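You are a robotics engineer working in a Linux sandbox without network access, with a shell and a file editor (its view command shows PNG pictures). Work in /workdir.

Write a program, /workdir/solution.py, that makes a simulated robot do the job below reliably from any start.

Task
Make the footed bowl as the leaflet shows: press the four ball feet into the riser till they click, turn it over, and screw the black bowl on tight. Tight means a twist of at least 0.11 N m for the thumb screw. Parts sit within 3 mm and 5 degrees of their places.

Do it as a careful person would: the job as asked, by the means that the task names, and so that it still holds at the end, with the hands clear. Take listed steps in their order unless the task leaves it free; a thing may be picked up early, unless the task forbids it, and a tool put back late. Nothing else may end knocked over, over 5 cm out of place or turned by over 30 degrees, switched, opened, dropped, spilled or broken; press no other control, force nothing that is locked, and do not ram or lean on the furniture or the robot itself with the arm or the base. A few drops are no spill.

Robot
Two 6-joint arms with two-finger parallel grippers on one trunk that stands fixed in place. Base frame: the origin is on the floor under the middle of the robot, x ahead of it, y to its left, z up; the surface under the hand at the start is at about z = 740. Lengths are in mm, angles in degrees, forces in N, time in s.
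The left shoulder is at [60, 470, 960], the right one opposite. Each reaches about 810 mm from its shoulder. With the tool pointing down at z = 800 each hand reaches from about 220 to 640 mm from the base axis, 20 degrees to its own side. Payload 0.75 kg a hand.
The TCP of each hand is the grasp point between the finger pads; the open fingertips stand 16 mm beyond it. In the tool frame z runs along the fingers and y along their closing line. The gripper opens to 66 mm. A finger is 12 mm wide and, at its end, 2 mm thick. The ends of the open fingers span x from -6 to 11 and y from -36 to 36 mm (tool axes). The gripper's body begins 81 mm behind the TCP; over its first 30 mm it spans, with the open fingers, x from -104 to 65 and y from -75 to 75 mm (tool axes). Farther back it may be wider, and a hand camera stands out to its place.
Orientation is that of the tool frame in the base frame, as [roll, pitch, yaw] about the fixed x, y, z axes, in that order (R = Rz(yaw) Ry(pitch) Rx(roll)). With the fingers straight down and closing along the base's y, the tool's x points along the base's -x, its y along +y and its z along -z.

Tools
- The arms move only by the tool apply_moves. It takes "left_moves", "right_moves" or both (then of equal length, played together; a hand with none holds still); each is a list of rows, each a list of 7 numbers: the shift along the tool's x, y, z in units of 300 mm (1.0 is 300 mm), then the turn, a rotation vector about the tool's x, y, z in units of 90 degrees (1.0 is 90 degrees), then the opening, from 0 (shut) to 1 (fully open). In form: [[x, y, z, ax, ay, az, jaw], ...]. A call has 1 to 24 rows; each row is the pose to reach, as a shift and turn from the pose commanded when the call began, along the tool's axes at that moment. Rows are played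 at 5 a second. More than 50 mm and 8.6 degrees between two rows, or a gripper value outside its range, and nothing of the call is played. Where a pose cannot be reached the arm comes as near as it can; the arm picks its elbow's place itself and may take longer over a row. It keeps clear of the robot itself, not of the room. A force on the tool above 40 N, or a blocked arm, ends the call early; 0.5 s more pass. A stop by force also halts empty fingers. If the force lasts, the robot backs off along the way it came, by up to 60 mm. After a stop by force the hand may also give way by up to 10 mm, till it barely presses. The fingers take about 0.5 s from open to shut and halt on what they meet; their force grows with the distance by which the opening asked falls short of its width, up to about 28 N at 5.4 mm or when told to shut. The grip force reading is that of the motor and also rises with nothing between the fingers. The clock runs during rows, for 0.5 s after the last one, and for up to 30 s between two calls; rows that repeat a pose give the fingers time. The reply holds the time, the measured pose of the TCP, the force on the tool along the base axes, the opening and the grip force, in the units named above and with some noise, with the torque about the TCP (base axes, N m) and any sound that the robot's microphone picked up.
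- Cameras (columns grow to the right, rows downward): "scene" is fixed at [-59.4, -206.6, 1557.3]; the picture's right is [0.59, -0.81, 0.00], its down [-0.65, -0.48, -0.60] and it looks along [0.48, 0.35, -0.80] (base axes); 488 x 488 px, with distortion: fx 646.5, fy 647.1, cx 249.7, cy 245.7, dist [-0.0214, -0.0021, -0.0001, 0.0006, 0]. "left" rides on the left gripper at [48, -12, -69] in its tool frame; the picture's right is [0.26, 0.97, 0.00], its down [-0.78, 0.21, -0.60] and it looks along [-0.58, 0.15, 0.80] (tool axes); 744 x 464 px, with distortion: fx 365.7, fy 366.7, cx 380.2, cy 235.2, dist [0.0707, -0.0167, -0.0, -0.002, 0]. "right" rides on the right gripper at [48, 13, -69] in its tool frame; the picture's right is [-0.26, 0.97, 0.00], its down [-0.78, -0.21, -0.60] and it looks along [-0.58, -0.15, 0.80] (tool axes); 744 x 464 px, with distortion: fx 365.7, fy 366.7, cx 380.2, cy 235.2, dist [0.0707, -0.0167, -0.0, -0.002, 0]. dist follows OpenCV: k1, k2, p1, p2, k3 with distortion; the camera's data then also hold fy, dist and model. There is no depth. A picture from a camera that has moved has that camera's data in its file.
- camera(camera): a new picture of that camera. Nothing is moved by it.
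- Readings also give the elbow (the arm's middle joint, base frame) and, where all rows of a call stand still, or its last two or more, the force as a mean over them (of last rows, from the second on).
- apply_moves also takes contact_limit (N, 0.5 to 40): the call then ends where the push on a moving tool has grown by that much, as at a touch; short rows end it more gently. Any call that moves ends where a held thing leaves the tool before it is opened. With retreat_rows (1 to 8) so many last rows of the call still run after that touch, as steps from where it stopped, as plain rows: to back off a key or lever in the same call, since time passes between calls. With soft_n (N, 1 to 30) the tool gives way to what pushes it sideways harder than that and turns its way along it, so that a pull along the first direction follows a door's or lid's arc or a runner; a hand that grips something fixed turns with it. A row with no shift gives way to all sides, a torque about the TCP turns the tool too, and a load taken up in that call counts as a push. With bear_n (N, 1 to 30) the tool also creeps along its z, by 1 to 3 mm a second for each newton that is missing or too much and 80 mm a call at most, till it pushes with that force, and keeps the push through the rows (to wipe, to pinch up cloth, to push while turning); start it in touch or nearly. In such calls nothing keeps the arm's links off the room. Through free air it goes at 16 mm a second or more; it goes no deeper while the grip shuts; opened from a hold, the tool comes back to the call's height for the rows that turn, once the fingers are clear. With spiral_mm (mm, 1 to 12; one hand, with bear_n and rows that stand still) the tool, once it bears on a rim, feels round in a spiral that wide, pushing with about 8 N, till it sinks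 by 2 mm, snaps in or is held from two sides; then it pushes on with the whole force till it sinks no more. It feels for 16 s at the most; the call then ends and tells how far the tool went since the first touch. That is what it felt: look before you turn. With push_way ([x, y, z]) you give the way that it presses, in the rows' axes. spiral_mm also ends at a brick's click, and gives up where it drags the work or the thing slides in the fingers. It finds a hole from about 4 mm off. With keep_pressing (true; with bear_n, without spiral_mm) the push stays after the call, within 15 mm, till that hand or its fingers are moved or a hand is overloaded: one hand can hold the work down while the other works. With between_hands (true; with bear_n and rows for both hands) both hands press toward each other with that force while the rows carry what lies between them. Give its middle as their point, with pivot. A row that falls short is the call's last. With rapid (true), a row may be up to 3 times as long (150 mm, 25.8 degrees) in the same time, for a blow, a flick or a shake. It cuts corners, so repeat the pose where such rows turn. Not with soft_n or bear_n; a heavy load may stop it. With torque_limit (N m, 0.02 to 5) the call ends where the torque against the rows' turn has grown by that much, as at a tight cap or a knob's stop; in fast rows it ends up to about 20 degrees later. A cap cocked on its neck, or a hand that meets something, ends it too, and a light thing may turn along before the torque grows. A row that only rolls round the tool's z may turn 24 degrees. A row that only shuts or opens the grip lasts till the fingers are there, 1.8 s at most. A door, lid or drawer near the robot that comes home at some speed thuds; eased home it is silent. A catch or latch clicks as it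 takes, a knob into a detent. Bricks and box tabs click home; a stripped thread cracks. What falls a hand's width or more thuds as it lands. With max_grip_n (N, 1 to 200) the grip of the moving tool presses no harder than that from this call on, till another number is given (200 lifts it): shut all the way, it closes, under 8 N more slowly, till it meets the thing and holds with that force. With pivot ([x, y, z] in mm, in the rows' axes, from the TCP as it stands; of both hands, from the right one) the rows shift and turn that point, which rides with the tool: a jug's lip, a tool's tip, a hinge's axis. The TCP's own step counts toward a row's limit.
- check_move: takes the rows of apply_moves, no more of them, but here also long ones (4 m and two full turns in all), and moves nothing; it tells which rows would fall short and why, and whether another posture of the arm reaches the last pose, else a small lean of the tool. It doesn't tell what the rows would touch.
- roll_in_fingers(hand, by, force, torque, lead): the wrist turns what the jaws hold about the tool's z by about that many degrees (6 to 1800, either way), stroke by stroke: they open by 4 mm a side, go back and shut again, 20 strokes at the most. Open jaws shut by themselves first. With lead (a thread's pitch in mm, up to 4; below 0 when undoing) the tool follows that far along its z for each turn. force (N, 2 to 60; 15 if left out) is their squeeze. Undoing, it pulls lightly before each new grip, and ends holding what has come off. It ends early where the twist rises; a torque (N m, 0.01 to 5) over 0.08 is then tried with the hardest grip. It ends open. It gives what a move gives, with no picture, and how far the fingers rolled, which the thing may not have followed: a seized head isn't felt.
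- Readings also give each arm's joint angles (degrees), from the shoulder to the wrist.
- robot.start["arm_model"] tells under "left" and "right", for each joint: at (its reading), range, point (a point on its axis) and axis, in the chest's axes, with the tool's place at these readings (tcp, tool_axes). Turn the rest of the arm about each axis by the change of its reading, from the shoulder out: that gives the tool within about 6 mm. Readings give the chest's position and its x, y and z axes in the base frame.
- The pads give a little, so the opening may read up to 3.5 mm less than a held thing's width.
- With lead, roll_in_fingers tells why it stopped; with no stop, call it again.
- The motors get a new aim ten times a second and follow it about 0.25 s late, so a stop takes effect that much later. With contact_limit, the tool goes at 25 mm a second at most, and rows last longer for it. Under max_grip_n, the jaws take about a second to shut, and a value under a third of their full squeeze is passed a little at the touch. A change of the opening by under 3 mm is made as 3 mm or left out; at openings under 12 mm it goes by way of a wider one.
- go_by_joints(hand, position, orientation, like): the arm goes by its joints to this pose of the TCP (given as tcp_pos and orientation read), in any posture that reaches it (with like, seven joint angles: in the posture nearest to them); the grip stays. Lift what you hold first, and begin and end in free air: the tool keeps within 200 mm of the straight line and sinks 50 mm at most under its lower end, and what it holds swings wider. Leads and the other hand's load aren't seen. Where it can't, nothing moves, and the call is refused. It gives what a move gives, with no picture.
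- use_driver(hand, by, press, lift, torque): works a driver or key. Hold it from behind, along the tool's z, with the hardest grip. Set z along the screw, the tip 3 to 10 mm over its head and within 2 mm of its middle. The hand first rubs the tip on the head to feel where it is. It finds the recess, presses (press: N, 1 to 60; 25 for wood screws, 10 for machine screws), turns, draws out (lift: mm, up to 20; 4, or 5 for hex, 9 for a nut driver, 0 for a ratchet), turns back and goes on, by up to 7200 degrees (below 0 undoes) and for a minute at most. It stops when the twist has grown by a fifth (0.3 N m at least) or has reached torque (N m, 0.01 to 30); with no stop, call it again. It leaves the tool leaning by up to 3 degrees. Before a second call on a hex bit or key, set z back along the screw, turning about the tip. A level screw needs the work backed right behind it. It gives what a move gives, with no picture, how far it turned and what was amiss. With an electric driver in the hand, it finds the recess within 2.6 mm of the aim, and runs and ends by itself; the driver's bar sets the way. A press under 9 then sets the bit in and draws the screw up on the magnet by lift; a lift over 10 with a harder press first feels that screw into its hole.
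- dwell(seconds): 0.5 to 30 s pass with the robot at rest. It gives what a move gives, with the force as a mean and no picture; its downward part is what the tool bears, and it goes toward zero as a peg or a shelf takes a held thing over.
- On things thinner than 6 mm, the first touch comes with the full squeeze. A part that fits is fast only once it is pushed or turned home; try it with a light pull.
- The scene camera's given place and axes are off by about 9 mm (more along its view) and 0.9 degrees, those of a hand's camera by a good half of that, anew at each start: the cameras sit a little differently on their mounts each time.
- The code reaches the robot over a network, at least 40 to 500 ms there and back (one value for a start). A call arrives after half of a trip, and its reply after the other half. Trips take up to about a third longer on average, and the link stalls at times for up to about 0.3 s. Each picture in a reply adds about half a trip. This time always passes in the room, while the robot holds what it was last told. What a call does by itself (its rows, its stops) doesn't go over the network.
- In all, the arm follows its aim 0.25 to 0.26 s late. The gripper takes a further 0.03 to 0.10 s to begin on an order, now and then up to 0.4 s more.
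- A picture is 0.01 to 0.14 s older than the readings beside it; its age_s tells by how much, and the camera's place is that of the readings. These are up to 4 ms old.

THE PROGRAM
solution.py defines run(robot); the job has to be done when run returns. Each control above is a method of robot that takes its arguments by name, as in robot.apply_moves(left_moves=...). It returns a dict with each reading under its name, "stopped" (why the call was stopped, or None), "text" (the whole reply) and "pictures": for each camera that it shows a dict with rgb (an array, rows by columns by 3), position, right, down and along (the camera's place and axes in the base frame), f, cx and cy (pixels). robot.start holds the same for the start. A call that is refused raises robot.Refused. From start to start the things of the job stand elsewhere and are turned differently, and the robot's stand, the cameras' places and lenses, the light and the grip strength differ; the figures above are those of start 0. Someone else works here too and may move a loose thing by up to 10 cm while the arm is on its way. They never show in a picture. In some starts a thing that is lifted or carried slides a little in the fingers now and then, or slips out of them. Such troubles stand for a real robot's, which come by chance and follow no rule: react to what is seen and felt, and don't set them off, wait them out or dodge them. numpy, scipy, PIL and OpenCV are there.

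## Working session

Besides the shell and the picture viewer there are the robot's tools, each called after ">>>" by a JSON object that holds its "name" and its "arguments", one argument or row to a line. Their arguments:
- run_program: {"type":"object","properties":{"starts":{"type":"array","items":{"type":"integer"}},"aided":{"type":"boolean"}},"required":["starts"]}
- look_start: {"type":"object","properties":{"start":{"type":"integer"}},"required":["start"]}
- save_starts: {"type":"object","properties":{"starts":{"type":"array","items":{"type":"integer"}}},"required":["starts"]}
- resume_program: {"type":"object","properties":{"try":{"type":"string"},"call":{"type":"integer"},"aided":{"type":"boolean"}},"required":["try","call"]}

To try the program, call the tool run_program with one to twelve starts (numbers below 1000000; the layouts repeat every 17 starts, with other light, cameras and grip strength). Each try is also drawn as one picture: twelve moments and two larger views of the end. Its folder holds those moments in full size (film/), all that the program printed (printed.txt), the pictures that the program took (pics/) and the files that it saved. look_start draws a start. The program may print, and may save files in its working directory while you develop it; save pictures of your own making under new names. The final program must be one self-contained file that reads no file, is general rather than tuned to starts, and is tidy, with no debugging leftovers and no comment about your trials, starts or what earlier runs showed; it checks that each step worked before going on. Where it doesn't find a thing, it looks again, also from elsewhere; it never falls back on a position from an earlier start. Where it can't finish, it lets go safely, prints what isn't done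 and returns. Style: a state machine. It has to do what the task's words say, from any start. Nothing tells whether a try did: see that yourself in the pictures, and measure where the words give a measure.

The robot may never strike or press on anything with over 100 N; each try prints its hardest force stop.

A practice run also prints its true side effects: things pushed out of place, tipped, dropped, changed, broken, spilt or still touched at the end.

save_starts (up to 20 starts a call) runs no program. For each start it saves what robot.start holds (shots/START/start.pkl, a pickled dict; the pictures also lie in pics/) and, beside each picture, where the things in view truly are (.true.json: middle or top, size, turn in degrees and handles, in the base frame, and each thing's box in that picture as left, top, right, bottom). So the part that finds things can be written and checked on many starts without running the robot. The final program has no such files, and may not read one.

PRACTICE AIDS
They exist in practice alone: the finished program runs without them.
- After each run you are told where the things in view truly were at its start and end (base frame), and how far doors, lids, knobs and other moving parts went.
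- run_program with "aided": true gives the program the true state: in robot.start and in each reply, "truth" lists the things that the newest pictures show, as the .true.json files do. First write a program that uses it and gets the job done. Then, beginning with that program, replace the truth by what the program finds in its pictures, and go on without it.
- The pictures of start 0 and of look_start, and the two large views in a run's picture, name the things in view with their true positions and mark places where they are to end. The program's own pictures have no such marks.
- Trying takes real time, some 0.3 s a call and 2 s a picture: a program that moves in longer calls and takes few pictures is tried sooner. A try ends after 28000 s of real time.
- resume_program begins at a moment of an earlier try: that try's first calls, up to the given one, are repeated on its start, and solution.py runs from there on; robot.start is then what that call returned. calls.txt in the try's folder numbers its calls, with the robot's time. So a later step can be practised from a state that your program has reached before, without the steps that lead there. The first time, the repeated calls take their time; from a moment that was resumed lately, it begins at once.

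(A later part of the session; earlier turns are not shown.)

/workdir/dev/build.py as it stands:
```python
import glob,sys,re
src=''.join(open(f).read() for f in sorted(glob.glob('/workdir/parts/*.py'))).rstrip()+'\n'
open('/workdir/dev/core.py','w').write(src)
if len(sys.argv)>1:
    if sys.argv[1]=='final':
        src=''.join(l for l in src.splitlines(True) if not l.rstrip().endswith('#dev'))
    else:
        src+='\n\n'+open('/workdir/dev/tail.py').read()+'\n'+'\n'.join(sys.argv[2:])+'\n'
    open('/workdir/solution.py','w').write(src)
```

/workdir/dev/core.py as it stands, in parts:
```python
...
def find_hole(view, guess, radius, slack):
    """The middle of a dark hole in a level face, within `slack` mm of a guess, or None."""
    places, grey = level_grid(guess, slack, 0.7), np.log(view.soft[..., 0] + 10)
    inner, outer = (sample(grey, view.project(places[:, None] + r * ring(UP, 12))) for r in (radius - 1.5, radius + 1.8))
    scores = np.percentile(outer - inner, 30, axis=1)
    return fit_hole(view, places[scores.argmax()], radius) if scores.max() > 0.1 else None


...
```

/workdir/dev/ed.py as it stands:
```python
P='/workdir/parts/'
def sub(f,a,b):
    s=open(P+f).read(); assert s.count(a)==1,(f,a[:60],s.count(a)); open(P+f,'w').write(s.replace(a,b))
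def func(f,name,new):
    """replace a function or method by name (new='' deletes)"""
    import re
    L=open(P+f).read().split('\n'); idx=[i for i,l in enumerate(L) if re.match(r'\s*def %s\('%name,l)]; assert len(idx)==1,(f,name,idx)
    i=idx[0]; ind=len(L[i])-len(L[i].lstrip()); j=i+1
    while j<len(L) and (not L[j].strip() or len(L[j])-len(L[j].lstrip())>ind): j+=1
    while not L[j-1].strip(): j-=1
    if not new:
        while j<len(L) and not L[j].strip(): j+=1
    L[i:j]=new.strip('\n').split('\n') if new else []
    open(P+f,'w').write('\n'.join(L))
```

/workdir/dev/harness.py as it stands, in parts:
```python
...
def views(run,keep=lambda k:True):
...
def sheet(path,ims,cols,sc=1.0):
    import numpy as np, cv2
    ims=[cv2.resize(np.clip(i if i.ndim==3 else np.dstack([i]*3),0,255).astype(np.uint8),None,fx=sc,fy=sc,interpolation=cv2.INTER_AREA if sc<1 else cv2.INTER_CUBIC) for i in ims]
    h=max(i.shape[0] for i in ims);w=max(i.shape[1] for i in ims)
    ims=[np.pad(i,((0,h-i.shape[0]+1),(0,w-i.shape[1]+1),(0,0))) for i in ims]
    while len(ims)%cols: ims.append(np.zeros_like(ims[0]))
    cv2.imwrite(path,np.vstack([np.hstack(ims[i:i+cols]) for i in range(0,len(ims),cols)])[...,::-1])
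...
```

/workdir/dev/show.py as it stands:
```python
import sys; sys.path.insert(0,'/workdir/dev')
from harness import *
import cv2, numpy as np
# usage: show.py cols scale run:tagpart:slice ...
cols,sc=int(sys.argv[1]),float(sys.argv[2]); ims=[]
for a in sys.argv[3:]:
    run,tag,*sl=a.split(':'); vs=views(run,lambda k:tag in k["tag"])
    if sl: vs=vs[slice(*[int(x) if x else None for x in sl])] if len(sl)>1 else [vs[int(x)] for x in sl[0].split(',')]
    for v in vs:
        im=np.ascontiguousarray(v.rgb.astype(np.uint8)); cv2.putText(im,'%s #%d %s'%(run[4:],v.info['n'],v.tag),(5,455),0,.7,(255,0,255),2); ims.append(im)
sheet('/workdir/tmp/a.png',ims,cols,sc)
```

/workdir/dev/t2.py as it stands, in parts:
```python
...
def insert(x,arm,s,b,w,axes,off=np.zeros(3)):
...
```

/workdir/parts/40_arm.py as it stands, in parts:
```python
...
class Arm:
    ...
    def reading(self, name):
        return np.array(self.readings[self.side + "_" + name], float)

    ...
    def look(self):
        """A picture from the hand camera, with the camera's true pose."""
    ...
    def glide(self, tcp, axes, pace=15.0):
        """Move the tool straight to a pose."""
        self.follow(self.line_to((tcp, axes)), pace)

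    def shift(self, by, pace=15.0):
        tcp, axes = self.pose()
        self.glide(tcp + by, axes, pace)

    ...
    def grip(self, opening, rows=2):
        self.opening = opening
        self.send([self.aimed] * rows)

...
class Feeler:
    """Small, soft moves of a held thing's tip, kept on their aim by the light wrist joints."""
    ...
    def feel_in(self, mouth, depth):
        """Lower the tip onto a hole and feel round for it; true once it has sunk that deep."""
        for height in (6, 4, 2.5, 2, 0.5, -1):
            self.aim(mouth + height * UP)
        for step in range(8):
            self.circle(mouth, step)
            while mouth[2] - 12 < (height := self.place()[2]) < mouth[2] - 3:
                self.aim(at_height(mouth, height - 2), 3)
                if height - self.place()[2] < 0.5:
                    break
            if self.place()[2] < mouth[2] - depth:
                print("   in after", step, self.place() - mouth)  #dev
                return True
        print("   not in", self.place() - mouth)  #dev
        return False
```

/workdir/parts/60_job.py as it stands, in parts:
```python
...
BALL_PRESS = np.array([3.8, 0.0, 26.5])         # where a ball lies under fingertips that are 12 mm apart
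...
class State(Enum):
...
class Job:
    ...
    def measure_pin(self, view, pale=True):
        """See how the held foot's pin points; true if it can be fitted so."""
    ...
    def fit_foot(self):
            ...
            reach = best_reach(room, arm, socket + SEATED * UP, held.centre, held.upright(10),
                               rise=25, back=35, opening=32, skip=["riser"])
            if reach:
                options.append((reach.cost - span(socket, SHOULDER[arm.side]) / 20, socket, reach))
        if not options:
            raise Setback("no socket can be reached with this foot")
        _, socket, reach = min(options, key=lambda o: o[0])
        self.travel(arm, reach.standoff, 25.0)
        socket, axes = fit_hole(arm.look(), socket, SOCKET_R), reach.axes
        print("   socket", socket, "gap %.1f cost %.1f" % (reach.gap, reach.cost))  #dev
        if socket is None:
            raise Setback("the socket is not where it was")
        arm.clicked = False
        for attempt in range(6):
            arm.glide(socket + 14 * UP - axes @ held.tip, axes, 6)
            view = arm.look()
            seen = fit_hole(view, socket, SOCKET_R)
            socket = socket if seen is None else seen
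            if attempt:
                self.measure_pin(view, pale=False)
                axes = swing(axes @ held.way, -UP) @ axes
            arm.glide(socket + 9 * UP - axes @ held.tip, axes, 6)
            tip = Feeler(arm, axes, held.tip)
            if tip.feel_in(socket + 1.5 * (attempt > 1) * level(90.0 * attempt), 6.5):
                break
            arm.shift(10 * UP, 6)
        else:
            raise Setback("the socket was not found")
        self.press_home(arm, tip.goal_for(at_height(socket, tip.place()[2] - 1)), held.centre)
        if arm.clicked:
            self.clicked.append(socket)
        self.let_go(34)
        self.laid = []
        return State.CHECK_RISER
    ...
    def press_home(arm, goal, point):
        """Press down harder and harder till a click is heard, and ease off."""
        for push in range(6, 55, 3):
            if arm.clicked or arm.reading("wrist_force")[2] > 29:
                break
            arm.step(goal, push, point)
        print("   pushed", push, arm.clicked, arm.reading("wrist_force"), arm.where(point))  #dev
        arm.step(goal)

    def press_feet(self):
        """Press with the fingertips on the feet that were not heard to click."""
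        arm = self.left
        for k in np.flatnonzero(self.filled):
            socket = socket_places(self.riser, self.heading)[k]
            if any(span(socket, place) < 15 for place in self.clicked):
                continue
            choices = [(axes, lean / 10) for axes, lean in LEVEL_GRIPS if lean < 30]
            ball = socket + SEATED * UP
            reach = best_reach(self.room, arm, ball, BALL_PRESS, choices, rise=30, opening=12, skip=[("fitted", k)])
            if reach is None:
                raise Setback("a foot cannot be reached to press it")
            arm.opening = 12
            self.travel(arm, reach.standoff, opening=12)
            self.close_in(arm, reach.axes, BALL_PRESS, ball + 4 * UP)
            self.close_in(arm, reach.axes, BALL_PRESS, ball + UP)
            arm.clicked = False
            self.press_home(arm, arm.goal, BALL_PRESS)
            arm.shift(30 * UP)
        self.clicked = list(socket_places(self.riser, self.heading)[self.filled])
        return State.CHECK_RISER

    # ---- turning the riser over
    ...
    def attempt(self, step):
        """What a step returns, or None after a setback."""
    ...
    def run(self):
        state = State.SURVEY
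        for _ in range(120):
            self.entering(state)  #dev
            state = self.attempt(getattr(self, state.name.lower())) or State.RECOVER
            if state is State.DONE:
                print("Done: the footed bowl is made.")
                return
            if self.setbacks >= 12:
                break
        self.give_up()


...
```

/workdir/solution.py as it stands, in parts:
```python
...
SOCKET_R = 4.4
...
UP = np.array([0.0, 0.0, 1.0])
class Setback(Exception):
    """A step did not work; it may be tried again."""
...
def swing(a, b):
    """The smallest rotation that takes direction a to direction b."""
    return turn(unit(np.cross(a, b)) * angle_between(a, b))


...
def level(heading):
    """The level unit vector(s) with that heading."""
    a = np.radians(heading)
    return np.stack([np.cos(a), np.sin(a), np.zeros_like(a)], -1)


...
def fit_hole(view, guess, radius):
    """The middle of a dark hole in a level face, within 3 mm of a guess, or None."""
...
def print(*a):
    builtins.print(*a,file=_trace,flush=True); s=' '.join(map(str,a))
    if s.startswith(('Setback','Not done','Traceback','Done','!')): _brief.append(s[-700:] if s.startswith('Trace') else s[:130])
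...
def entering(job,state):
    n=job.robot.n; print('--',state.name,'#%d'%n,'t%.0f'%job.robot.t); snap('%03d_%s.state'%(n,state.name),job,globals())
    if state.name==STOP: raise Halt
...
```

View /workdir/tmp/a.png

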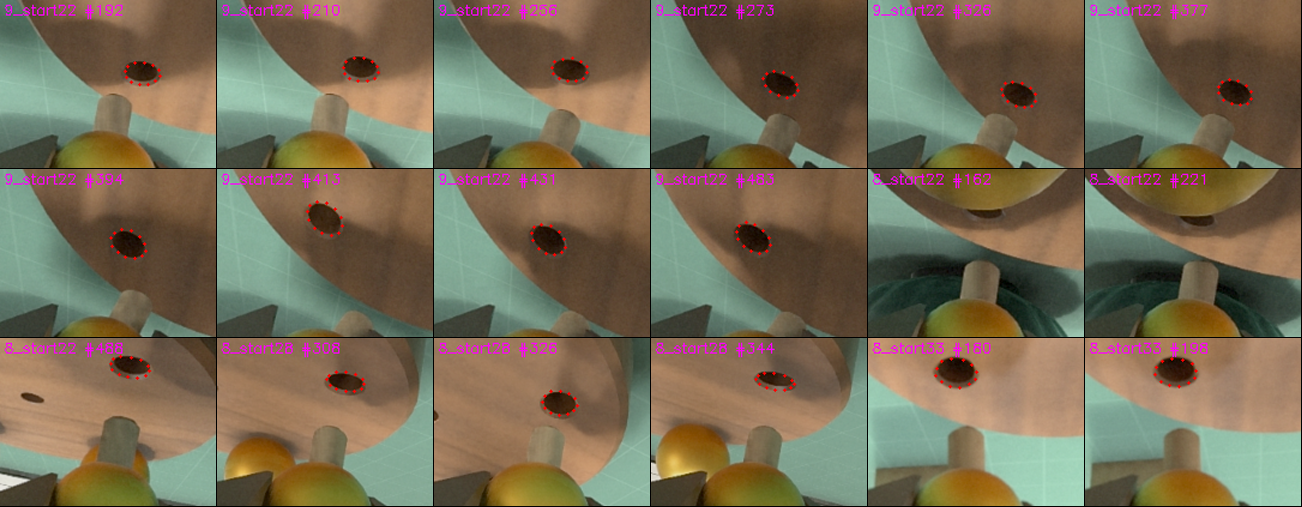

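```bash
cd /workdir; cat > tmp/e.py <<'E'
import sys; sys.path.insert(0,'/workdir/dev')
from ed import *
sub('60_job.py','socket, axes = fit_hole(arm.look(), socket, SOCKET_R), reach.axes','socket, axes = find_hole(arm.look(), socket, SOCKET_R, 8.0), reach.axes')
sub('60_job.py','''        for attempt in range(6):
            arm.glide(socket + 14 * UP - axes @ held.tip, axes, 6)
            view = arm.look()
            seen = fit_hole(view, socket, SOCKET_R)
            socket = socket if seen is None else seen
            if attempt:
                self.measure_pin(view, pale=False)
                axes = swing(axes @ held.way, -UP) @ axes
            arm.glide(socket + 9 * UP - axes @ held.tip, axes, 6)
            tip = Feeler(arm, axes, held.tip)
            if tip.feel_in(socket + 1.5 * (attempt > 1) * level(90.0 * attempt), 6.5):
                break
''','''        for attempt in range(8):
            arm.glide(socket + 14 * UP - axes @ held.tip, axes, 6)
            view = arm.look()
            seen = find_hole(view, socket, SOCKET_R, 8.0)
            socket = socket if seen is None else seen
            self.measure_pin(view, pale=False)
            if abs(held.way[1]) > 0.3:
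                raise Setback("the foot has turned in the fingers")
            axes = swing(axes @ held.way, -UP) @ axes
            arm.glide(socket + 9 * UP - axes @ held.tip, axes, 6)
            tip = Feeler(arm, axes, held.tip)
            if tip.feel_in(socket + 0.6 * np.sqrt(attempt) * level(137.5 * attempt), 6.2):
                break
''')
sub('40_arm.py','for step in range(8):','for step in range(5):')
sub('60_job.py','arm.reading("wrist_force")[2] > 29','arm.reading("wrist_force")[2] > 33')
sub('60_job.py','for push in range(6, 55, 3):','for push in range(6, 61, 3):')
sub('60_job.py','''            self.press_home(arm, arm.goal, BALL_PRESS)
            arm.shift(30 * UP)
''','''            self.press_home(arm, arm.goal, BALL_PRESS)
            self.clicked.append(socket)
            arm.grip(34)
            arm.shift(30 * UP)
''')
sub('60_job.py','''        for _ in range(120):
            self.entering(state)  #dev
            state = self.attempt(getattr(self, state.name.lower())) or State.RECOVER
            if state is State.DONE:
                print("Done: the footed bowl is made.")
                return
            if self.setbacks >= 12:
                break
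''','''        furthest = 0
        for _ in range(200):
            self.entering(state)  #dev
            state = self.attempt(getattr(self, state.name.lower())) or State.RECOVER
            if state is State.DONE:
                print("Done: the footed bowl is made.")
                return
            progress = len(self.clicked) + self.turned + self.bowl_on + self.screw_in
            if progress > furthest:
                furthest, self.setbacks = progress, 0
            if self.setbacks >= 8:
                break
''')
E
python3 tmp/e.py; python3 dev/build.py dev; python3 -c "import ast;ast.parse(open('solution.py').read())"
```

```text
(no output)
```

>>> {"name": "run_program", "arguments": {
  "starts": [20,33,3,5,9,14],
  "aided": true
}}

```text
start 20: the program ran to its end; ended at 708 s after 455 calls; force stops 0; side effects: none; picture: runs/030_start20/film.png
truly, at the start (base frame, mm): round riser middle [437.0, 235.0, 758.0], turned -93.0 degrees; black bowl middle [479.0, 452.0, 774.0], turned 148.0 degrees; ball foot middle [341.0, -59.0, 750.0], turned -17.0 degrees; ball foot middle [510.0, 94.0, 760.0], turned 174.0 degrees; ball foot middle [299.0, 165.0, 760.0], turned 149.0 degrees; ball foot middle [438.0, 54.0, 760.0], turned -3.0 degrees; thumb screw middle [476.0, 42.0, 770.0], turned -93.0 degrees; teal t-shirt middle [478.0, -288.0, 772.0], its own corners (two of the hem, then the upper outer ends) [[453.0, -316.0, 741.0], [463.0, -257.0, 741.0], [448.0, -198.0, 741.0], [523.0, -333.0, 741.0]], the middle of its top edge [493.0, -265.0, 801.0], 19% lying open; bowl project board middle [527.0, 230.0, 752.0], turned -93.0 degrees; bowl leaflet middle [701.0, 219.0, 882.0], turned -93.0 degrees
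truly, at the end (base frame, mm): round riser middle [425.0, 229.0, 781.0], turned -1.0 degrees; black bowl middle [424.0, 228.0, 812.0], turned 66.0 degrees; ball foot middle [399.0, 256.0, 766.0], turned -97.0 degrees; ball foot middle [453.0, 255.0, 766.0], turned 0.0 degrees; thumb screw middle [421.0, 224.0, 804.0], turned 124.0 degrees; teal t-shirt middle [478.0, -288.0, 772.0], its own corners (two of the hem, then the upper outer ends) [[453.0, -316.0, 741.0], [463.0, -257.0, 741.0], [448.0, -198.0, 741.0], [523.0, -333.0, 741.0]], the middle of its top edge [493.0, -265.0, 801.0], 19% lying open; beige diamond middle [360.0, -667.0, 748.0], turned -94.0 degrees; beige diamond middle [435.0, -667.0, 748.0], turned -68.0 degrees; black diamond middle [510.0, -667.0, 757.0], turned -106.0 degrees; bowl project board middle [527.0, 230.0, 752.0], turned -93.0 degrees
Done: the footed bowl is made.

start 33: the program ran to its end; ended at 2118 s after 1045 calls; force stops 0; side effects: none; picture: runs/030_start33/film.png
truly, at the start (base frame, mm): round riser middle [394.0, 35.0, 758.0], turned -88.0 degrees; black bowl middle [440.0, 271.0, 774.0], turned 105.0 degrees; ball foot middle [293.0, 212.0, 760.0], turned 21.0 degrees; ball foot middle [537.0, -35.0, 760.0], turned -32.0 degrees; ball foot middle [410.0, -127.0, 760.0], turned -72.0 degrees; thumb screw middle [450.0, -153.0, 770.0], turned -88.0 degrees; bowl project board middle [484.0, 38.0, 752.0], turned -88.0 degrees; bowl leaflet middle [657.0, 43.0, 882.0], turned -88.0 degrees; teal t-shirt middle [428.0, -489.0, 772.0], its own corners (two of the hem, then the upper outer ends) [[403.0, -516.0, 741.0], [413.0, -457.0, 741.0], [398.0, -398.0, 741.0], [472.0, -533.0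, 741.0]], the middle of its top edge [443.0, -465.0, 801.0], 19% lying open
truly, at the end (base frame, mm): round riser middle [295.0, 49.0, 781.0], turned 32.0 degrees; black bowl middle [294.0, 50.0, 812.0], turned 108.0 degrees; ball foot middle [258.0, 57.0, 766.0], turned -54.0 degrees; ball foot middle [303.0, 86.0, 766.0], turned -158.0 degrees; thumb screw middle [286.0, 61.0, 801.0], turned -32.0 degrees; teal t-shirt middle [428.0, -489.0, 772.0], its own corners (two of the hem, then the upper outer ends) [[403.0, -516.0, 741.0], [413.0, -457.0, 741.0], [398.0, -398.0, 741.0], [472.0, -533.0, 741.0]], the middle of its top edge [443.0, -465.0, 801.0], 19% lying open
Setback in take_screw: the screw was not seen
Setback in take_screw: the screw was not seen
Setback in take_screw: the screw was not seen
Setback in take_screw: the screw was not seen
Setback in take_screw: the screw was not seen
Not done: the screw tightened

start 3: the program ran to its end; ended at 818 s after 541 calls; force stops 0; side effects: none; picture: runs/030_start3/film.png
truly, at the start (base frame, mm): round riser middle [437.0, 235.0, 758.0], turned -93.0 degrees; black bowl middle [479.0, 452.0, 774.0], turned 148.0 degrees; ball foot middle [341.0, -59.0, 750.0], turned -17.0 degrees; ball foot middle [510.0, 94.0, 760.0], turned 174.0 degrees; ball foot middle [299.0, 165.0, 760.0], turned 149.0 degrees; ball foot middle [438.0, 54.0, 760.0], turned -3.0 degrees; thumb screw middle [476.0, 42.0, 770.0], turned -93.0 degrees; bowl project board middle [527.0, 229.0, 752.0], turned -93.0 degrees; bowl leaflet middle [701.0, 219.0, 882.0], turned -93.0 degrees; teal t-shirt middle [478.0, -289.0, 772.0], its own corners (two of the hem, then the upper outer ends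) [[453.0, -316.0, 741.0], [463.0, -257.0, 741.0], [448.0, -198.0, 741.0], [522.0, -333.0, 741.0]], the middle of its top edge [493.0, -265.0, 801.0], 19% lying open
truly, at the end (base frame, mm): round riser middle [405.0, 226.0, 781.0], turned -63.0 degrees; black bowl middle [406.0, 226.0, 812.0], turned 32.0 degrees; ball foot middle [393.0, 190.0, 766.0], turned 91.0 degrees; ball foot middle [369.0, 238.0, 766.0], turned -135.0 degrees; thumb screw middle [405.0, 226.0, 796.0], turned 174.0 degrees; teal t-shirt middle [478.0, -289.0, 772.0], its own corners (two of the hem, then the upper outer ends) [[453.0, -316.0, 741.0], [463.0, -257.0, 741.0], [448.0, -198.0, 741.0], [522.0, -333.0, 741.0]], the middle of its top edge [493.0, -265.0, 801.0], 19% lying open; beige diamond middle [360.0, -667.0, 748.0], turned -94.0 degrees; beige diamond middle [435.0, -667.0, 748.0], turned -68.0 degrees; black diamond middle [510.0, -667.0, 757.0], turned -106.0 degrees; bowl project board middle [527.0, 229.0, 752.0], turned -94.0 degrees
Done: the footed bowl is made.

start 5: the program ran to its end; ended at 1154 s after 560 calls; force stops 0; side effects: none; picture: runs/030_start5/film.png
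truly, at the start (base frame, mm): round riser middle [382.0, 242.0, 758.0], turned -93.0 degrees; black bowl middle [424.0, 391.0, 774.0], turned 175.0 degrees; ball foot middle [399.0, -130.0, 751.0], turned -32.0 degrees; ball foot middle [322.0, 396.0, 760.0], turned -124.0 degrees; ball foot middle [359.0, 151.0, 760.0], turned 176.0 degrees; ball foot middle [288.0, -148.0, 750.0], turned 46.0 degrees; thumb screw middle [423.0, 49.0, 770.0], turned -93.0 degrees; bowl leaflet middle [646.0, 229.0, 882.0], turned -93.0 degrees; bowl project board middle [472.0, 237.0, 752.0], turned -93.0 degrees; teal t-shirt middle [428.0, -339.0, 772.0], its own corners (two of the hem, then the upper outer ends) [[403.0, -366.0, 741.0], [413.0, -307.0, 741.0], [398.0, -248.0, 741.0], [472.0, -383.0, 741.0]], the middle of its top edge [443.0, -315.0, 801.0], 19% lying open
truly, at the end (base frame, mm): round riser middle [385.0, 234.0, 758.0], turned -94.0 degrees; black bowl middle [389.0, 432.0, 774.0], turned 175.0 degrees; ball foot middle [356.0, 209.0, 773.0], turned -39.0 degrees; ball foot middle [322.0, 396.0, 760.0], turned -124.0 degrees; ball foot middle [414.0, 259.0, 773.0], turned -154.0 degrees; thumb screw middle [423.0, 49.0, 770.0], turned -93.0 degrees; teal t-shirt middle [428.0, -339.0, 772.0], its own corners (two of the hem, then the upper outer ends) [[403.0, -366.0, 741.0], [413.0, -307.0, 741.0], [398.0, -248.0, 741.0], [472.0, -383.0, 741.0]], the middle of its top edge [443.0, -315.0, 801.0], 19% lying open; beige diamond middle [385.0, -717.0, 748.0], turned -68.0 degrees; black diamond middle [460.0, -717.0, 757.0], turned -106.0 degrees; beige diamond middle [310.0, -717.0, 748.0], turned -94.0 degrees; bowl project board middle [472.0,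 237.0, 752.0], turned -93.0 degrees; bowl leaflet middle [646.0, 229.0, 882.0], turned -93.0 degrees
Setback in take_foot: a foot is not where it was
Setback in take_foot: a foot is not where it was
Setback in take_foot: the fingers missed the foot
Setback in take_foot: a foot is not where it was
Setback in take_foot: a foot is not where it was
Not done: the four feet pressed into the riser, the riser turned over, the bowl set on the riser, the screw tightened

start 9: the program ran to its end; ended at 1301 s after 858 calls; force stops 0; side effects: none; picture: runs/030_start9/film.png
truly, at the start (base frame, mm): round riser middle [380.0, 90.0, 758.0], turned -91.0 degrees; black bowl middle [444.0, 308.0, 774.0], turned 75.0 degrees; ball foot middle [285.0, 52.0, 760.0], turned -68.0 degrees; ball foot middle [503.0, -29.0, 759.0], turned 128.0 degrees; ball foot middle [474.0, -128.0, 760.0], turned -47.0 degrees; ball foot middle [295.0, -235.0, 751.0], turned -95.0 degrees; thumb screw middle [428.0, -100.0, 770.0], turned -91.0 degrees; bowl project board middle [470.0, 89.0, 752.0], turned -91.0 degrees; bowl leaflet middle [644.0, 87.0, 882.0], turned -91.0 degrees
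truly, at the end (base frame, mm): round riser middle [283.0, 95.0, 781.0], turned -72.0 degrees; black bowl middle [282.0, 95.0, 812.0], turned 11.0 degrees; ball foot middle [300.0, 129.0, 766.0], turned 138.0 degrees; ball foot middle [249.0, 112.0, 766.0], turned -52.0 degrees; thumb screw middle [283.0, 95.0, 796.0], turned -140.0 degrees; teal t-shirt middle [428.0, -489.0, 772.0], its own corners (two of the hem, then the upper outer ends) [[403.0, -516.0, 741.0], [413.0, -457.0, 741.0], [398.0, -398.0, 741.0], [472.0, -533.0, 741.0]], the middle of its top edge [443.0, -465.0, 801.0], 19% lying open
Setback in take_foot: stopped in row 6 (left hand): the held thing left the tool; the commanded pose is now the measured one
Setback in fit_foot: the socket was not found
Setback in lay_foot: stopped in row 24 (left hand): the held thing left the tool; the commanded pose is now the measured one
Done: the footed bowl is made.

start 14: the program ran to its end; ended at 454 s after 236 calls; force stops 0; side effects: ball foot is still touched; picture: runs/030_start14/film.png
truly, at the start (base frame, mm): round riser middle [413.0, 269.0, 758.0], turned -91.0 degrees; black bowl middle [431.0, 497.0, 774.0], turned 131.0 degrees; ball foot middle [298.0, 182.0, 760.0], turned -86.0 degrees; ball foot middle [518.0, -128.0, 750.0], turned 98.0 degrees; ball foot middle [535.0, 23.0, 760.0], turned 6.0 degrees; ball foot middle [424.0, 130.0, 760.0], turned -72.0 degrees; thumb screw middle [461.0, 78.0, 770.0], turned -91.0 degrees; bowl project board middle [503.0, 268.0, 752.0], turned -91.0 degrees; bowl leaflet middle [677.0, 266.0, 882.0], turned -91.0 degrees; teal t-shirt middle [478.0, -338.0, 772.0], its own corners (two of the hem, then the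 upper outer ends) [[453.0, -366.0, 741.0], [464.0, -307.0, 741.0], [448.0, -248.0, 741.0], [523.0, -383.0, 741.0]], the middle of its top edge [493.0, -315.0, 801.0], 19% lying open
truly, at the end (base frame, mm): round riser middle [411.0, 270.0, 758.0], turned -93.0 degrees; black bowl middle [431.0, 497.0, 774.0], turned 131.0 degrees; ball foot middle [437.0, 242.0, 773.0], turned 178.0 degrees; ball foot middle [375.0, -466.0, 1026.0], turned -16.0 degrees; ball foot middle [383.0, 245.0, 773.0], turned 59.0 degrees; ball foot middle [440.0, 295.0, 773.0], turned -79.0 degrees; thumb screw middle [461.0, 78.0, 770.0], turned -91.0 degrees; teal t-shirt middle [478.0, -338.0, 772.0], its own corners (two of the hem, then the upper outer ends) [[453.0, -366.0, 741.0], [464.0, -307.0, 741.0], [448.0, -248.0, 741.0], [523.0, -383.0, 741.0]], the middle of its top edge [493.0, -315.0, 801.0], 19% lying open; bowl project board middle [503.0, 268.0, 752.0], turned -91.0 degrees; beige diamond middle [360.0, -717.0, 748.0], turned -94.0 degrees; beige diamond middle [435.0, -717.0, 748.0], turned -68.0 degrees; black diamond middle [510.0, -717.0, 757.0], turned -106.0 degrees; bowl leaflet middle [677.0, 266.0, 882.0], turned -91.0 degrees
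Setback in recover: no free place for a foot
Setback in recover: no free place for a foot
Setback in recover: no free place for a foot
Setback in recover: no free place for a foot
Setback in recover: no free place for a foot
Not done: the four feet pressed into the riser, the riser turned over, the bowl set on the riser, the screw tightened
```

```bash
cd /workdir; sed -n '/TAKE_BOWL/,$p' runs/030_start20/trace.txt | sed -E 's/([0-9]\.[0-9]{2})[0-9]+/\1/g; s/ +/ /g; s/\.0([],])/\1/g' | cut -c1-170
```

```text
-- TAKE_BOWL #339 t543
bowl [458.2 431.7 797.7] [-0.2 0.8 57.3] 100.0
 [458.2 431.7 797.7] [-0. 0.7 57.3] 2 False
 grasp cost 0.1 [ 0.1 0.2 -1. ] [ 5. 65.4 12.8]
 again [457.9 431.7 798.5] 100.0
-- SET_BOWL #349 t562
 riser [422.2 212.7 790.1] was [422.9 212.6 790.1]
 in hand [ 5.5 62.1 15.3] [ 9.3 -17.6 53.7] foot [13.6 46.7 62.2] 3.5
 in hand [ 4.8 63.1 17.6] [ 9.1 -17.3 53.9] foot [12.8 48.1 64.6] 3.5
 in hand [ 4.9 63.2 17.9] [ 9.1 -17.3 53.9] foot [12.9 48.2 64.9] 3.5
 . over #362 [426.9 219.7 801.3] F [-2.2 2.3 -1.5] w 3.5 [([430, 235, 781], 180, -1.0), ([431, 239, 827], 8, 100.0)]
 . seat #364 [425.4 219.1 789.4] F [-0.6 0. 2.5] w 3.5 [([430, 235, 781], 180, -1.0), ([430, 239, 815], 8, 100.0)]
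 . seat #366 [419.1 209.3 789.2] F [-1.7 3.4 0.7] w 3.5 [([427, 234, 781], 180, 1.0), ([423, 229, 816], 9, 100.0)]
 . seat #368 [419. 207.5 787. ] F [ 2.9 -2.1 -0.1] w 3.5 [([426, 232, 781], 180, 1.0), ([424, 229, 813], 4, 100.0)]
-- CHECK_BOWL #370 t588
bowl [418.7 208.1 835.6] [-0.1 -0.1 57.3] 99.45
 [418.7 208.1 835.6] [-0.2 0. 57.3] 2 False
-- TAKE_SCREW #375 t598
screw left cost 3.3 [0.4 0. 0.9]
 head [480.2 22.5 787. ] 85.71
 head [480.2 22.5 786.9] 75.0
-- SET_SCREW #387 t616
 rim [418.8 207.9 836.3] 81.81
 in hand [4.3 0. 5.8] [ 1.5 6.8 56.9] [ 5. 3.2 32.6] 60.78
 in hand [ 4.9 -0.1 4.9] [-0.7 7.8 56.8] [ 4.6 3.6 31.7] 60.37
 hole [418.5 208.7 791.1]
 in hand [ 5.1 -0.2 4.8] [-1.9 9.1 56.5] [ 4.2 4.1 31.5] 63.46
 hole [419.6 208. 791.1]
 not in [ 0.8 -0.8 -2.1]
 in hand [5.5 0. 4.7] [-2.4 10.1 56.4] [ 4.4 4.8 31.3] 62.74
 hole [414.8 210.9 791.1]
 in hand [ 4.6 -0.5 5.5] [-2.5 9.7 56.4] [ 3.4 4.1 32.1] 54.71
 hole [418.1 208.9 791.1]
 in after 0 [ 0.8 -0.6 -3.9]
 [ 0.8 -0.6 -4. ]
 [ 0.5 -0.5 -3.8]
 [ 0.5 -0.5 -4. ]
 [ 0.4 0.2 -4.2]
 [ 1. 0.2 -4.2]
 [ 2.4 0.8 -4. ]
 . set #425 [421.1 213.5 787.1] F [ 4.4 -3. 0.2] w 24.6 [([426, 233, 781], 180, 1.0), ([428, 232, 812], 0, 99.0), ([428, 239, 806], 146, -114.0)]
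-- TIGHTEN #427 t660
 head [420.3 203.3 808.3] 60.20
 head [420.2 203.3 808.4] 44.89
 stroke 60.0 idle 0.04 0.18 0.45 [-2.6 2. 30.8] 25.4
 . turned #446 [415.5 199.1 802.6] F [-2.6 2. 30.8] w 25.4 [([427, 232, 781], 180, 0.0), ([426, 224, 804], 89, 119.0)]
-- FINISH #449 t696
bowl [417.3 205.2 835.9] [ 0.4 0.3 57.3] 99.44
 [417.3 205.2 835.9] [ 0.4 0.3 57.3] 0 True
Done: the footed bowl is made.
```

```bash
cd /workdir; python3 dev/show.py 4 0.45 030_start20:screw 030_start20:tighten:0,1,2,-1 030_start20:sight_bowl:-2:
```

```text
(no output)
```

View /workdir/tmp/a.png

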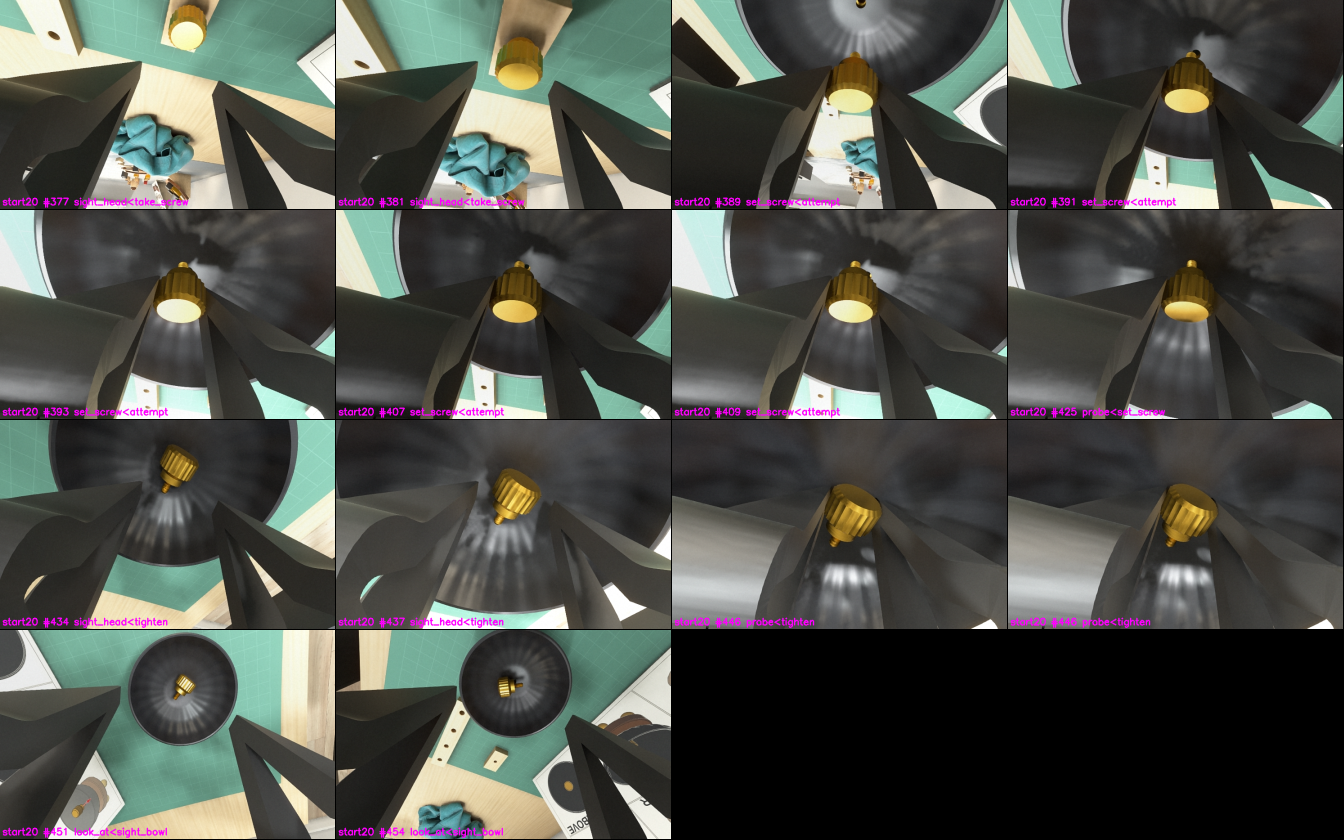

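```bash
cd /workdir; f(){ sed -n "/$2/,\$p" runs/$1/trace.txt | sed -E 's/([0-9]\.[0-9]{2})[0-9]+/\1/g; s/ +/ /g; s/\.0([],])/\1/g' | grep -vE "^ \[ ?-?[0-9.]+ -?[0-9.]+ -?[0-9.]+ ?\]$|views" | cut -c1-150 | head -$3; }; grep -E "^Setback|^--" runs/030_start33/trace.txt | awk '/^-- /{printf "%s ",$2$3; next}{print}' | cut -c1-600 | head -12; f 030_start33 TAKE_SCREW 32; for s in 3 9; do echo == $s; f 030_start$s SET_BOWL 36 | grep -vE "stroke|turned|^ \. (over|seat)"; done
```

```text
SURVEY#0 CHECK_RISER#38 TAKE_FOOT#41 LAY_FOOT#56 TAKE_FOOT#63 FIT_FOOT#79 CHECK_RISER#100 TAKE_FOOT#102 LAY_FOOT#116 Setback in lay_foot: stopped in row 22 (right hand): the held thing left the tool; the commanded pose is now the measured one
RECOVER#117 SURVEY#120 CHECK_RISER#145 TAKE_FOOT#148 FIT_FOOT#165 CHECK_RISER#255 TAKE_FOOT#258 LAY_FOOT#273 TAKE_FOOT#279 FIT_FOOT#296 CHECK_RISER#328 PRESS_FEET#331 CHECK_RISER#346 TAKE_FOOT#348 LAY_FOOT#364 TAKE_FOOT#370 FIT_FOOT#388 CHECK_RISER#424 PRESS_FEET#427 Setback in press_feet: stopped in row 2 (left hand): the held thing left the tool; the commanded pose is now the measured one
RECOVER#443 SURVEY#446 CHECK_RISER#471 PRESS_FEET#474 CHECK_RISER#501 TAKE_FOOT#503 LAY_FOOT#517 TAKE_FOOT#523 LAY_FOOT#538 TAKE_FOOT#544 FIT_FOOT#560 CHECK_RISER#588 TURN_OVER#590 CHECK_TOP#610 TAKE_BOWL#612 SET_BOWL#625 CHECK_BOWL#644 TAKE_SCREW#649 SET_SCREW#663 Setback in set_screw: the bowl's hole was not found
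RECOVER#745 SURVEY#753 CHECK_BOWL#775 TAKE_SCREW#781 SET_SCREW#795 TIGHTEN#837 Setback in tighten: the screw is not where it was
RECOVER#844 SURVEY#844 CHECK_BOWL#865 TAKE_SCREW#871 Setback in take_screw: the screw was not seen
RECOVER#871 SURVEY#871 CHECK_BOWL#896 TAKE_SCREW#902 Setback in take_screw: the screw was not seen
RECOVER#902 SURVEY#902 CHECK_BOWL#923 TAKE_SCREW#929 Setback in take_screw: the screw was not seen
RECOVER#929 SURVEY#929 CHECK_BOWL#951 TAKE_SCREW#957 Setback in take_screw: the screw was not seen
RECOVER#957 SURVEY#957 CHECK_BOWL#982 TAKE_SCREW#988 Setback in take_screw: the screw was not seen
RECOVER#988 SURVEY#988 CHECK_BOWL#1009 TAKE_SCREW#1015 Setback in take_screw: the screw was not seen
RECOVER#1015 SURVEY#1015 CHECK_BOWL#1037 TAKE_SCREW#1043 Setback in take_screw: the screw was not seen
-- TAKE_SCREW #649 t1284
screw right cost 3.4 [0.4 0. 0.9]
 head [ 460.5 -136.7 785.4] 87.75
 head [ 460.5 -136.8 786.2] 81.0
-- SET_SCREW #663 t1315
 rim [304. 69.9 837. ] 82.22
 in hand [ 3. -0.2 3.2] [19.1 -0.7 54. ] [12. -0.5 28.6] 68.75
 in hand [ 7.5 1.9 -2.8] [22.5 -9. 51.9] [18.1 -2.3 21.7] 66.66
 hole [304.1 69.8 791.1]
 in hand [ 6.9 1.6 -1.8] [20.7 -7.7 52.9] [16.6 -2.1 23.1] 64.51
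 hole [304.3 70.3 791.1]
 not in [0.5 0.6 2. ]
 in hand [ 7.1 1.8 -2.8] [21.9 -7.2 52.5] [17.4 -1.6 21.9] 65.51
 hole [303.5 70. 791.1]
 in hand [ 7.3 2.1 -3. ] [22.7 -8.1 52. ] [17.9 -1.7 21.5] 64.91
 hole [303.7 70.1 791.1]
 not in [-0.1 -0.3 3. ]
 in hand [ 7.6 2.3 -3.5] [23.1 -7.4 51.9] [18.4 -1.2 21. ] 65.51
 hole [303.6 70. 791.1]
 in hand [ 6.7 1.7 -2.2] [20.9 -6.9 52.9] [16.6 -1.6 22.8] 65.51
 hole [303.5 70.3 791.1]
 not in [ 0.2 -0.2 2.2]
 in hand [ 7.3 1.9 -3.1] [22.4 -6.7 52.3] [17.9 -1.3 21.5] 65.51
 hole [303.9 69.7 791.1]
 in hand [ 7.2 2.1 -3. ] [22.5 -7.9 52.1] [17.9 -1.6 21.6] 64.91
 hole [303.6 69.8 791.1]
 not in [ 0.3 -0.2 2.7]
 in hand [ 7.7 2.4 -3.7] [23.5 -7.3 51.8] [18.8 -1. 20.7] 65.51
 hole [304.6 69.7 791.1]
 in hand [ 7.1 2.1 -2.9] [22.3 -7.3 52.3] [17.7 -1.3 21.7] 63.79
 hole [304.5 69.8 791.1]
 not in [-0.4 -0.8 2.5]
== 3
-- SET_BOWL #310 t519
 riser [405.3 225.6 790.1] was [405.9 225.6 790.1]
 in hand [ 5.8 61.8 15.5] [ 9.3 -17.6 53.7] foot [13.9 46.5 62.4] 3.2
 in hand [ 5.2 62.2 16.4] [ 9.5 -17.3 53.8] foot [13.5 47.1 63.3] 3.2
 in hand [ 4.9 62.5 17.5] [ 9.5 -17.3 53.8] foot [13.2 47.4 64.5] 3.2
-- CHECK_BOWL #331 t546
bowl [401.8 222.4 835.6] [ 0.2 -0.1 57.3] 97.91
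 [401.9 222.4 835.6] [ 0.3 -0.2 57.3] 2 False
-- TAKE_SCREW #336 t556
screw left cost 3.3 [0.4 0. 0.9]
 head [480.2 42.2 786.7] 80.61
 head [480.3 42. 786.5] 80.0
-- SET_SCREW #348 t574
 rim [401.9 222.5 836.5] 78.26
 in hand [ 4.6 -0.2 4.9] [23.6 0.1 52.2] [15.8 -0.2 29.5] 68.57
 in hand [ 4.6 -0.5 3.4] [21. 0.8 53.3] [14.5 -0.1 28.6] 75.0
 hole [401.3 222.6 791.1]
 in hand [ 4.6 -0.5 3.4] [21. 0.8 53.3] [14.5 -0.1 28.6] 36.50
 hole [401.5 222.7 791.1]
 in after 0 [ 0. 0.1 -5. ]
 . set #370 [404.4 225. 785.9] F [ 3. -1.4 1. ] w 24.6 [([411, 228, 781], 180, 7.0), ([411, 229, 812], 0, 101.0), ([411, 228, 802], 180, -110.0)]
-- TIGHTEN #372 t602
 head [404.1 224.7 816.9] 100.0
 head [404.1 224.4 817.8] 97.95
 head [402. 224.3 818.1] 83.0
 head [402.7 224.3 817.4] 86.73
== 9
-- SET_BOWL #633 t1005
 riser [279.5 95.2 790.1] was [280. 94.9 790.1]
 in hand [ 8.8 61.9 16.9] [ 9.1 -17.3 53.9] foot [16.8 46.8 63.9] 2.1
 in hand [ 8.1 63. 18.6] [ 9.1 -16.7 54. ] foot [16.1 48.4 65.7] 2.1
 in hand [ 8. 62.9 18.7] [ 9.3 -16.7 54. ] foot [16.1 48.3 65.8] 2.1
-- CHECK_BOWL #653 t1031
bowl [278.2 87.9 836. ] [ 0.9 -0.6 57.3] 89.00
 [278.1 88. 836. ] [ 0.6 -0.4 57.3] 2 False
-- TAKE_SCREW #657 t1040
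screw right cost 3.4 [0.4 0. 0.9]
 head [420.1 -98. 786.9] 86.0
 head [420.2 -97.3 786.6] 81.0
-- SET_SCREW #671 t1065
 rim [277.4 88. 836.3] 81.63
 in hand [4.2 0.6 5.1] [21.5 -4.1 52.9] [14.4 -1.4 30. ] 76.11
 in hand [4.5 0.7 3.9] [20.8 -5.5 53.1] [14.3 -1.9 29. ] 72.72
 hole [278.2 88.8 791.1]
 in hand [3.8 0.7 5. ] [20.9 -5.9 53. ] [13.7 -2.1 30. ] 74.62
 hole [278.1 88. 791.1]
 in after 0 [-0.3 0.3 -6.7]
 . set #694 [278.4 90.1 783.7] F [1.2 6. 1.8] w 24.0 [([287, 89, 781], 180, -22.0), ([287, 88, 812], 0, 61.0), ([287, 89, 802], 180, -76.0)]
-- TIGHTEN #696 t1093
 head [276.5 90.3 817.4] 100.0
 head [276.3 90. 818.3] 94.89
 head [276.3 90.1 819.4] 83.0
 head [274.7 88.7 818.4] 81.0
```

```bash
cd /workdir; cat > tmp/q2.py <<'E'
import sys; sys.path.insert(0,'/workdir/dev')
from harness import *
import numpy as np, core, re
from core import *
ims=[]
def crop(run,n,c,h=70):
    v=views(run,lambda k:k['n']==n)[0]
    im=np.clip(255*(v.rgb/255)**.7,0,255).astype(np.uint8)[c[1]-h:c[1]+h,c[0]-h:c[0]+h]
    im=cv2.resize(im,(330,330),interpolation=cv2.INTER_CUBIC); cv2.putText(im,'%s #%d'%(run[9:],n),(3,15),0,.5,(255,0,255)); ims.append(im)
crop('030_start20',437,(400,165),85);crop('030_start20',434,(393,105));crop('030_start20',451,(406,122),40);crop('030_start20',454,(385,125),40)
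crop('030_start20',391,(405,180),90)
for run in ('030_start33','030_start3','030_start9'):
    vs=views(run,lambda k:k['tag'].startswith('set_screw')); print(run,[v.info['n'] for v in vs])
    for v in (vs[:2]+vs[-1:] if '33' in run else vs[:3:2]): crop(run,v.info['n'],(405 if v.side=='left' else 350,180),90)
sheet('tmp/a.png',ims,4,1)
v=views('030_start20',lambda k:k['n']==437)[0]; print([t for t in v.truth if 'screw' in t['name']])
E
python3 tmp/q2.py
```

```text
030_start33 [665, 667, 669, 683, 685, 699, 701, 715, 717, 731, 733, 797, 799, 801, 815, 817]
030_start3 [350, 352, 354]
030_start9 [673, 675, 677]
[{'name': 'thumb screw', 'centre': [428.0, 231.0, 803.0], 'size': [26.0, 26.0, 34.0], 'yaw': 176.0, 'tilt': 90, 'foot_top_z': [787.0, 819.0]}]
```

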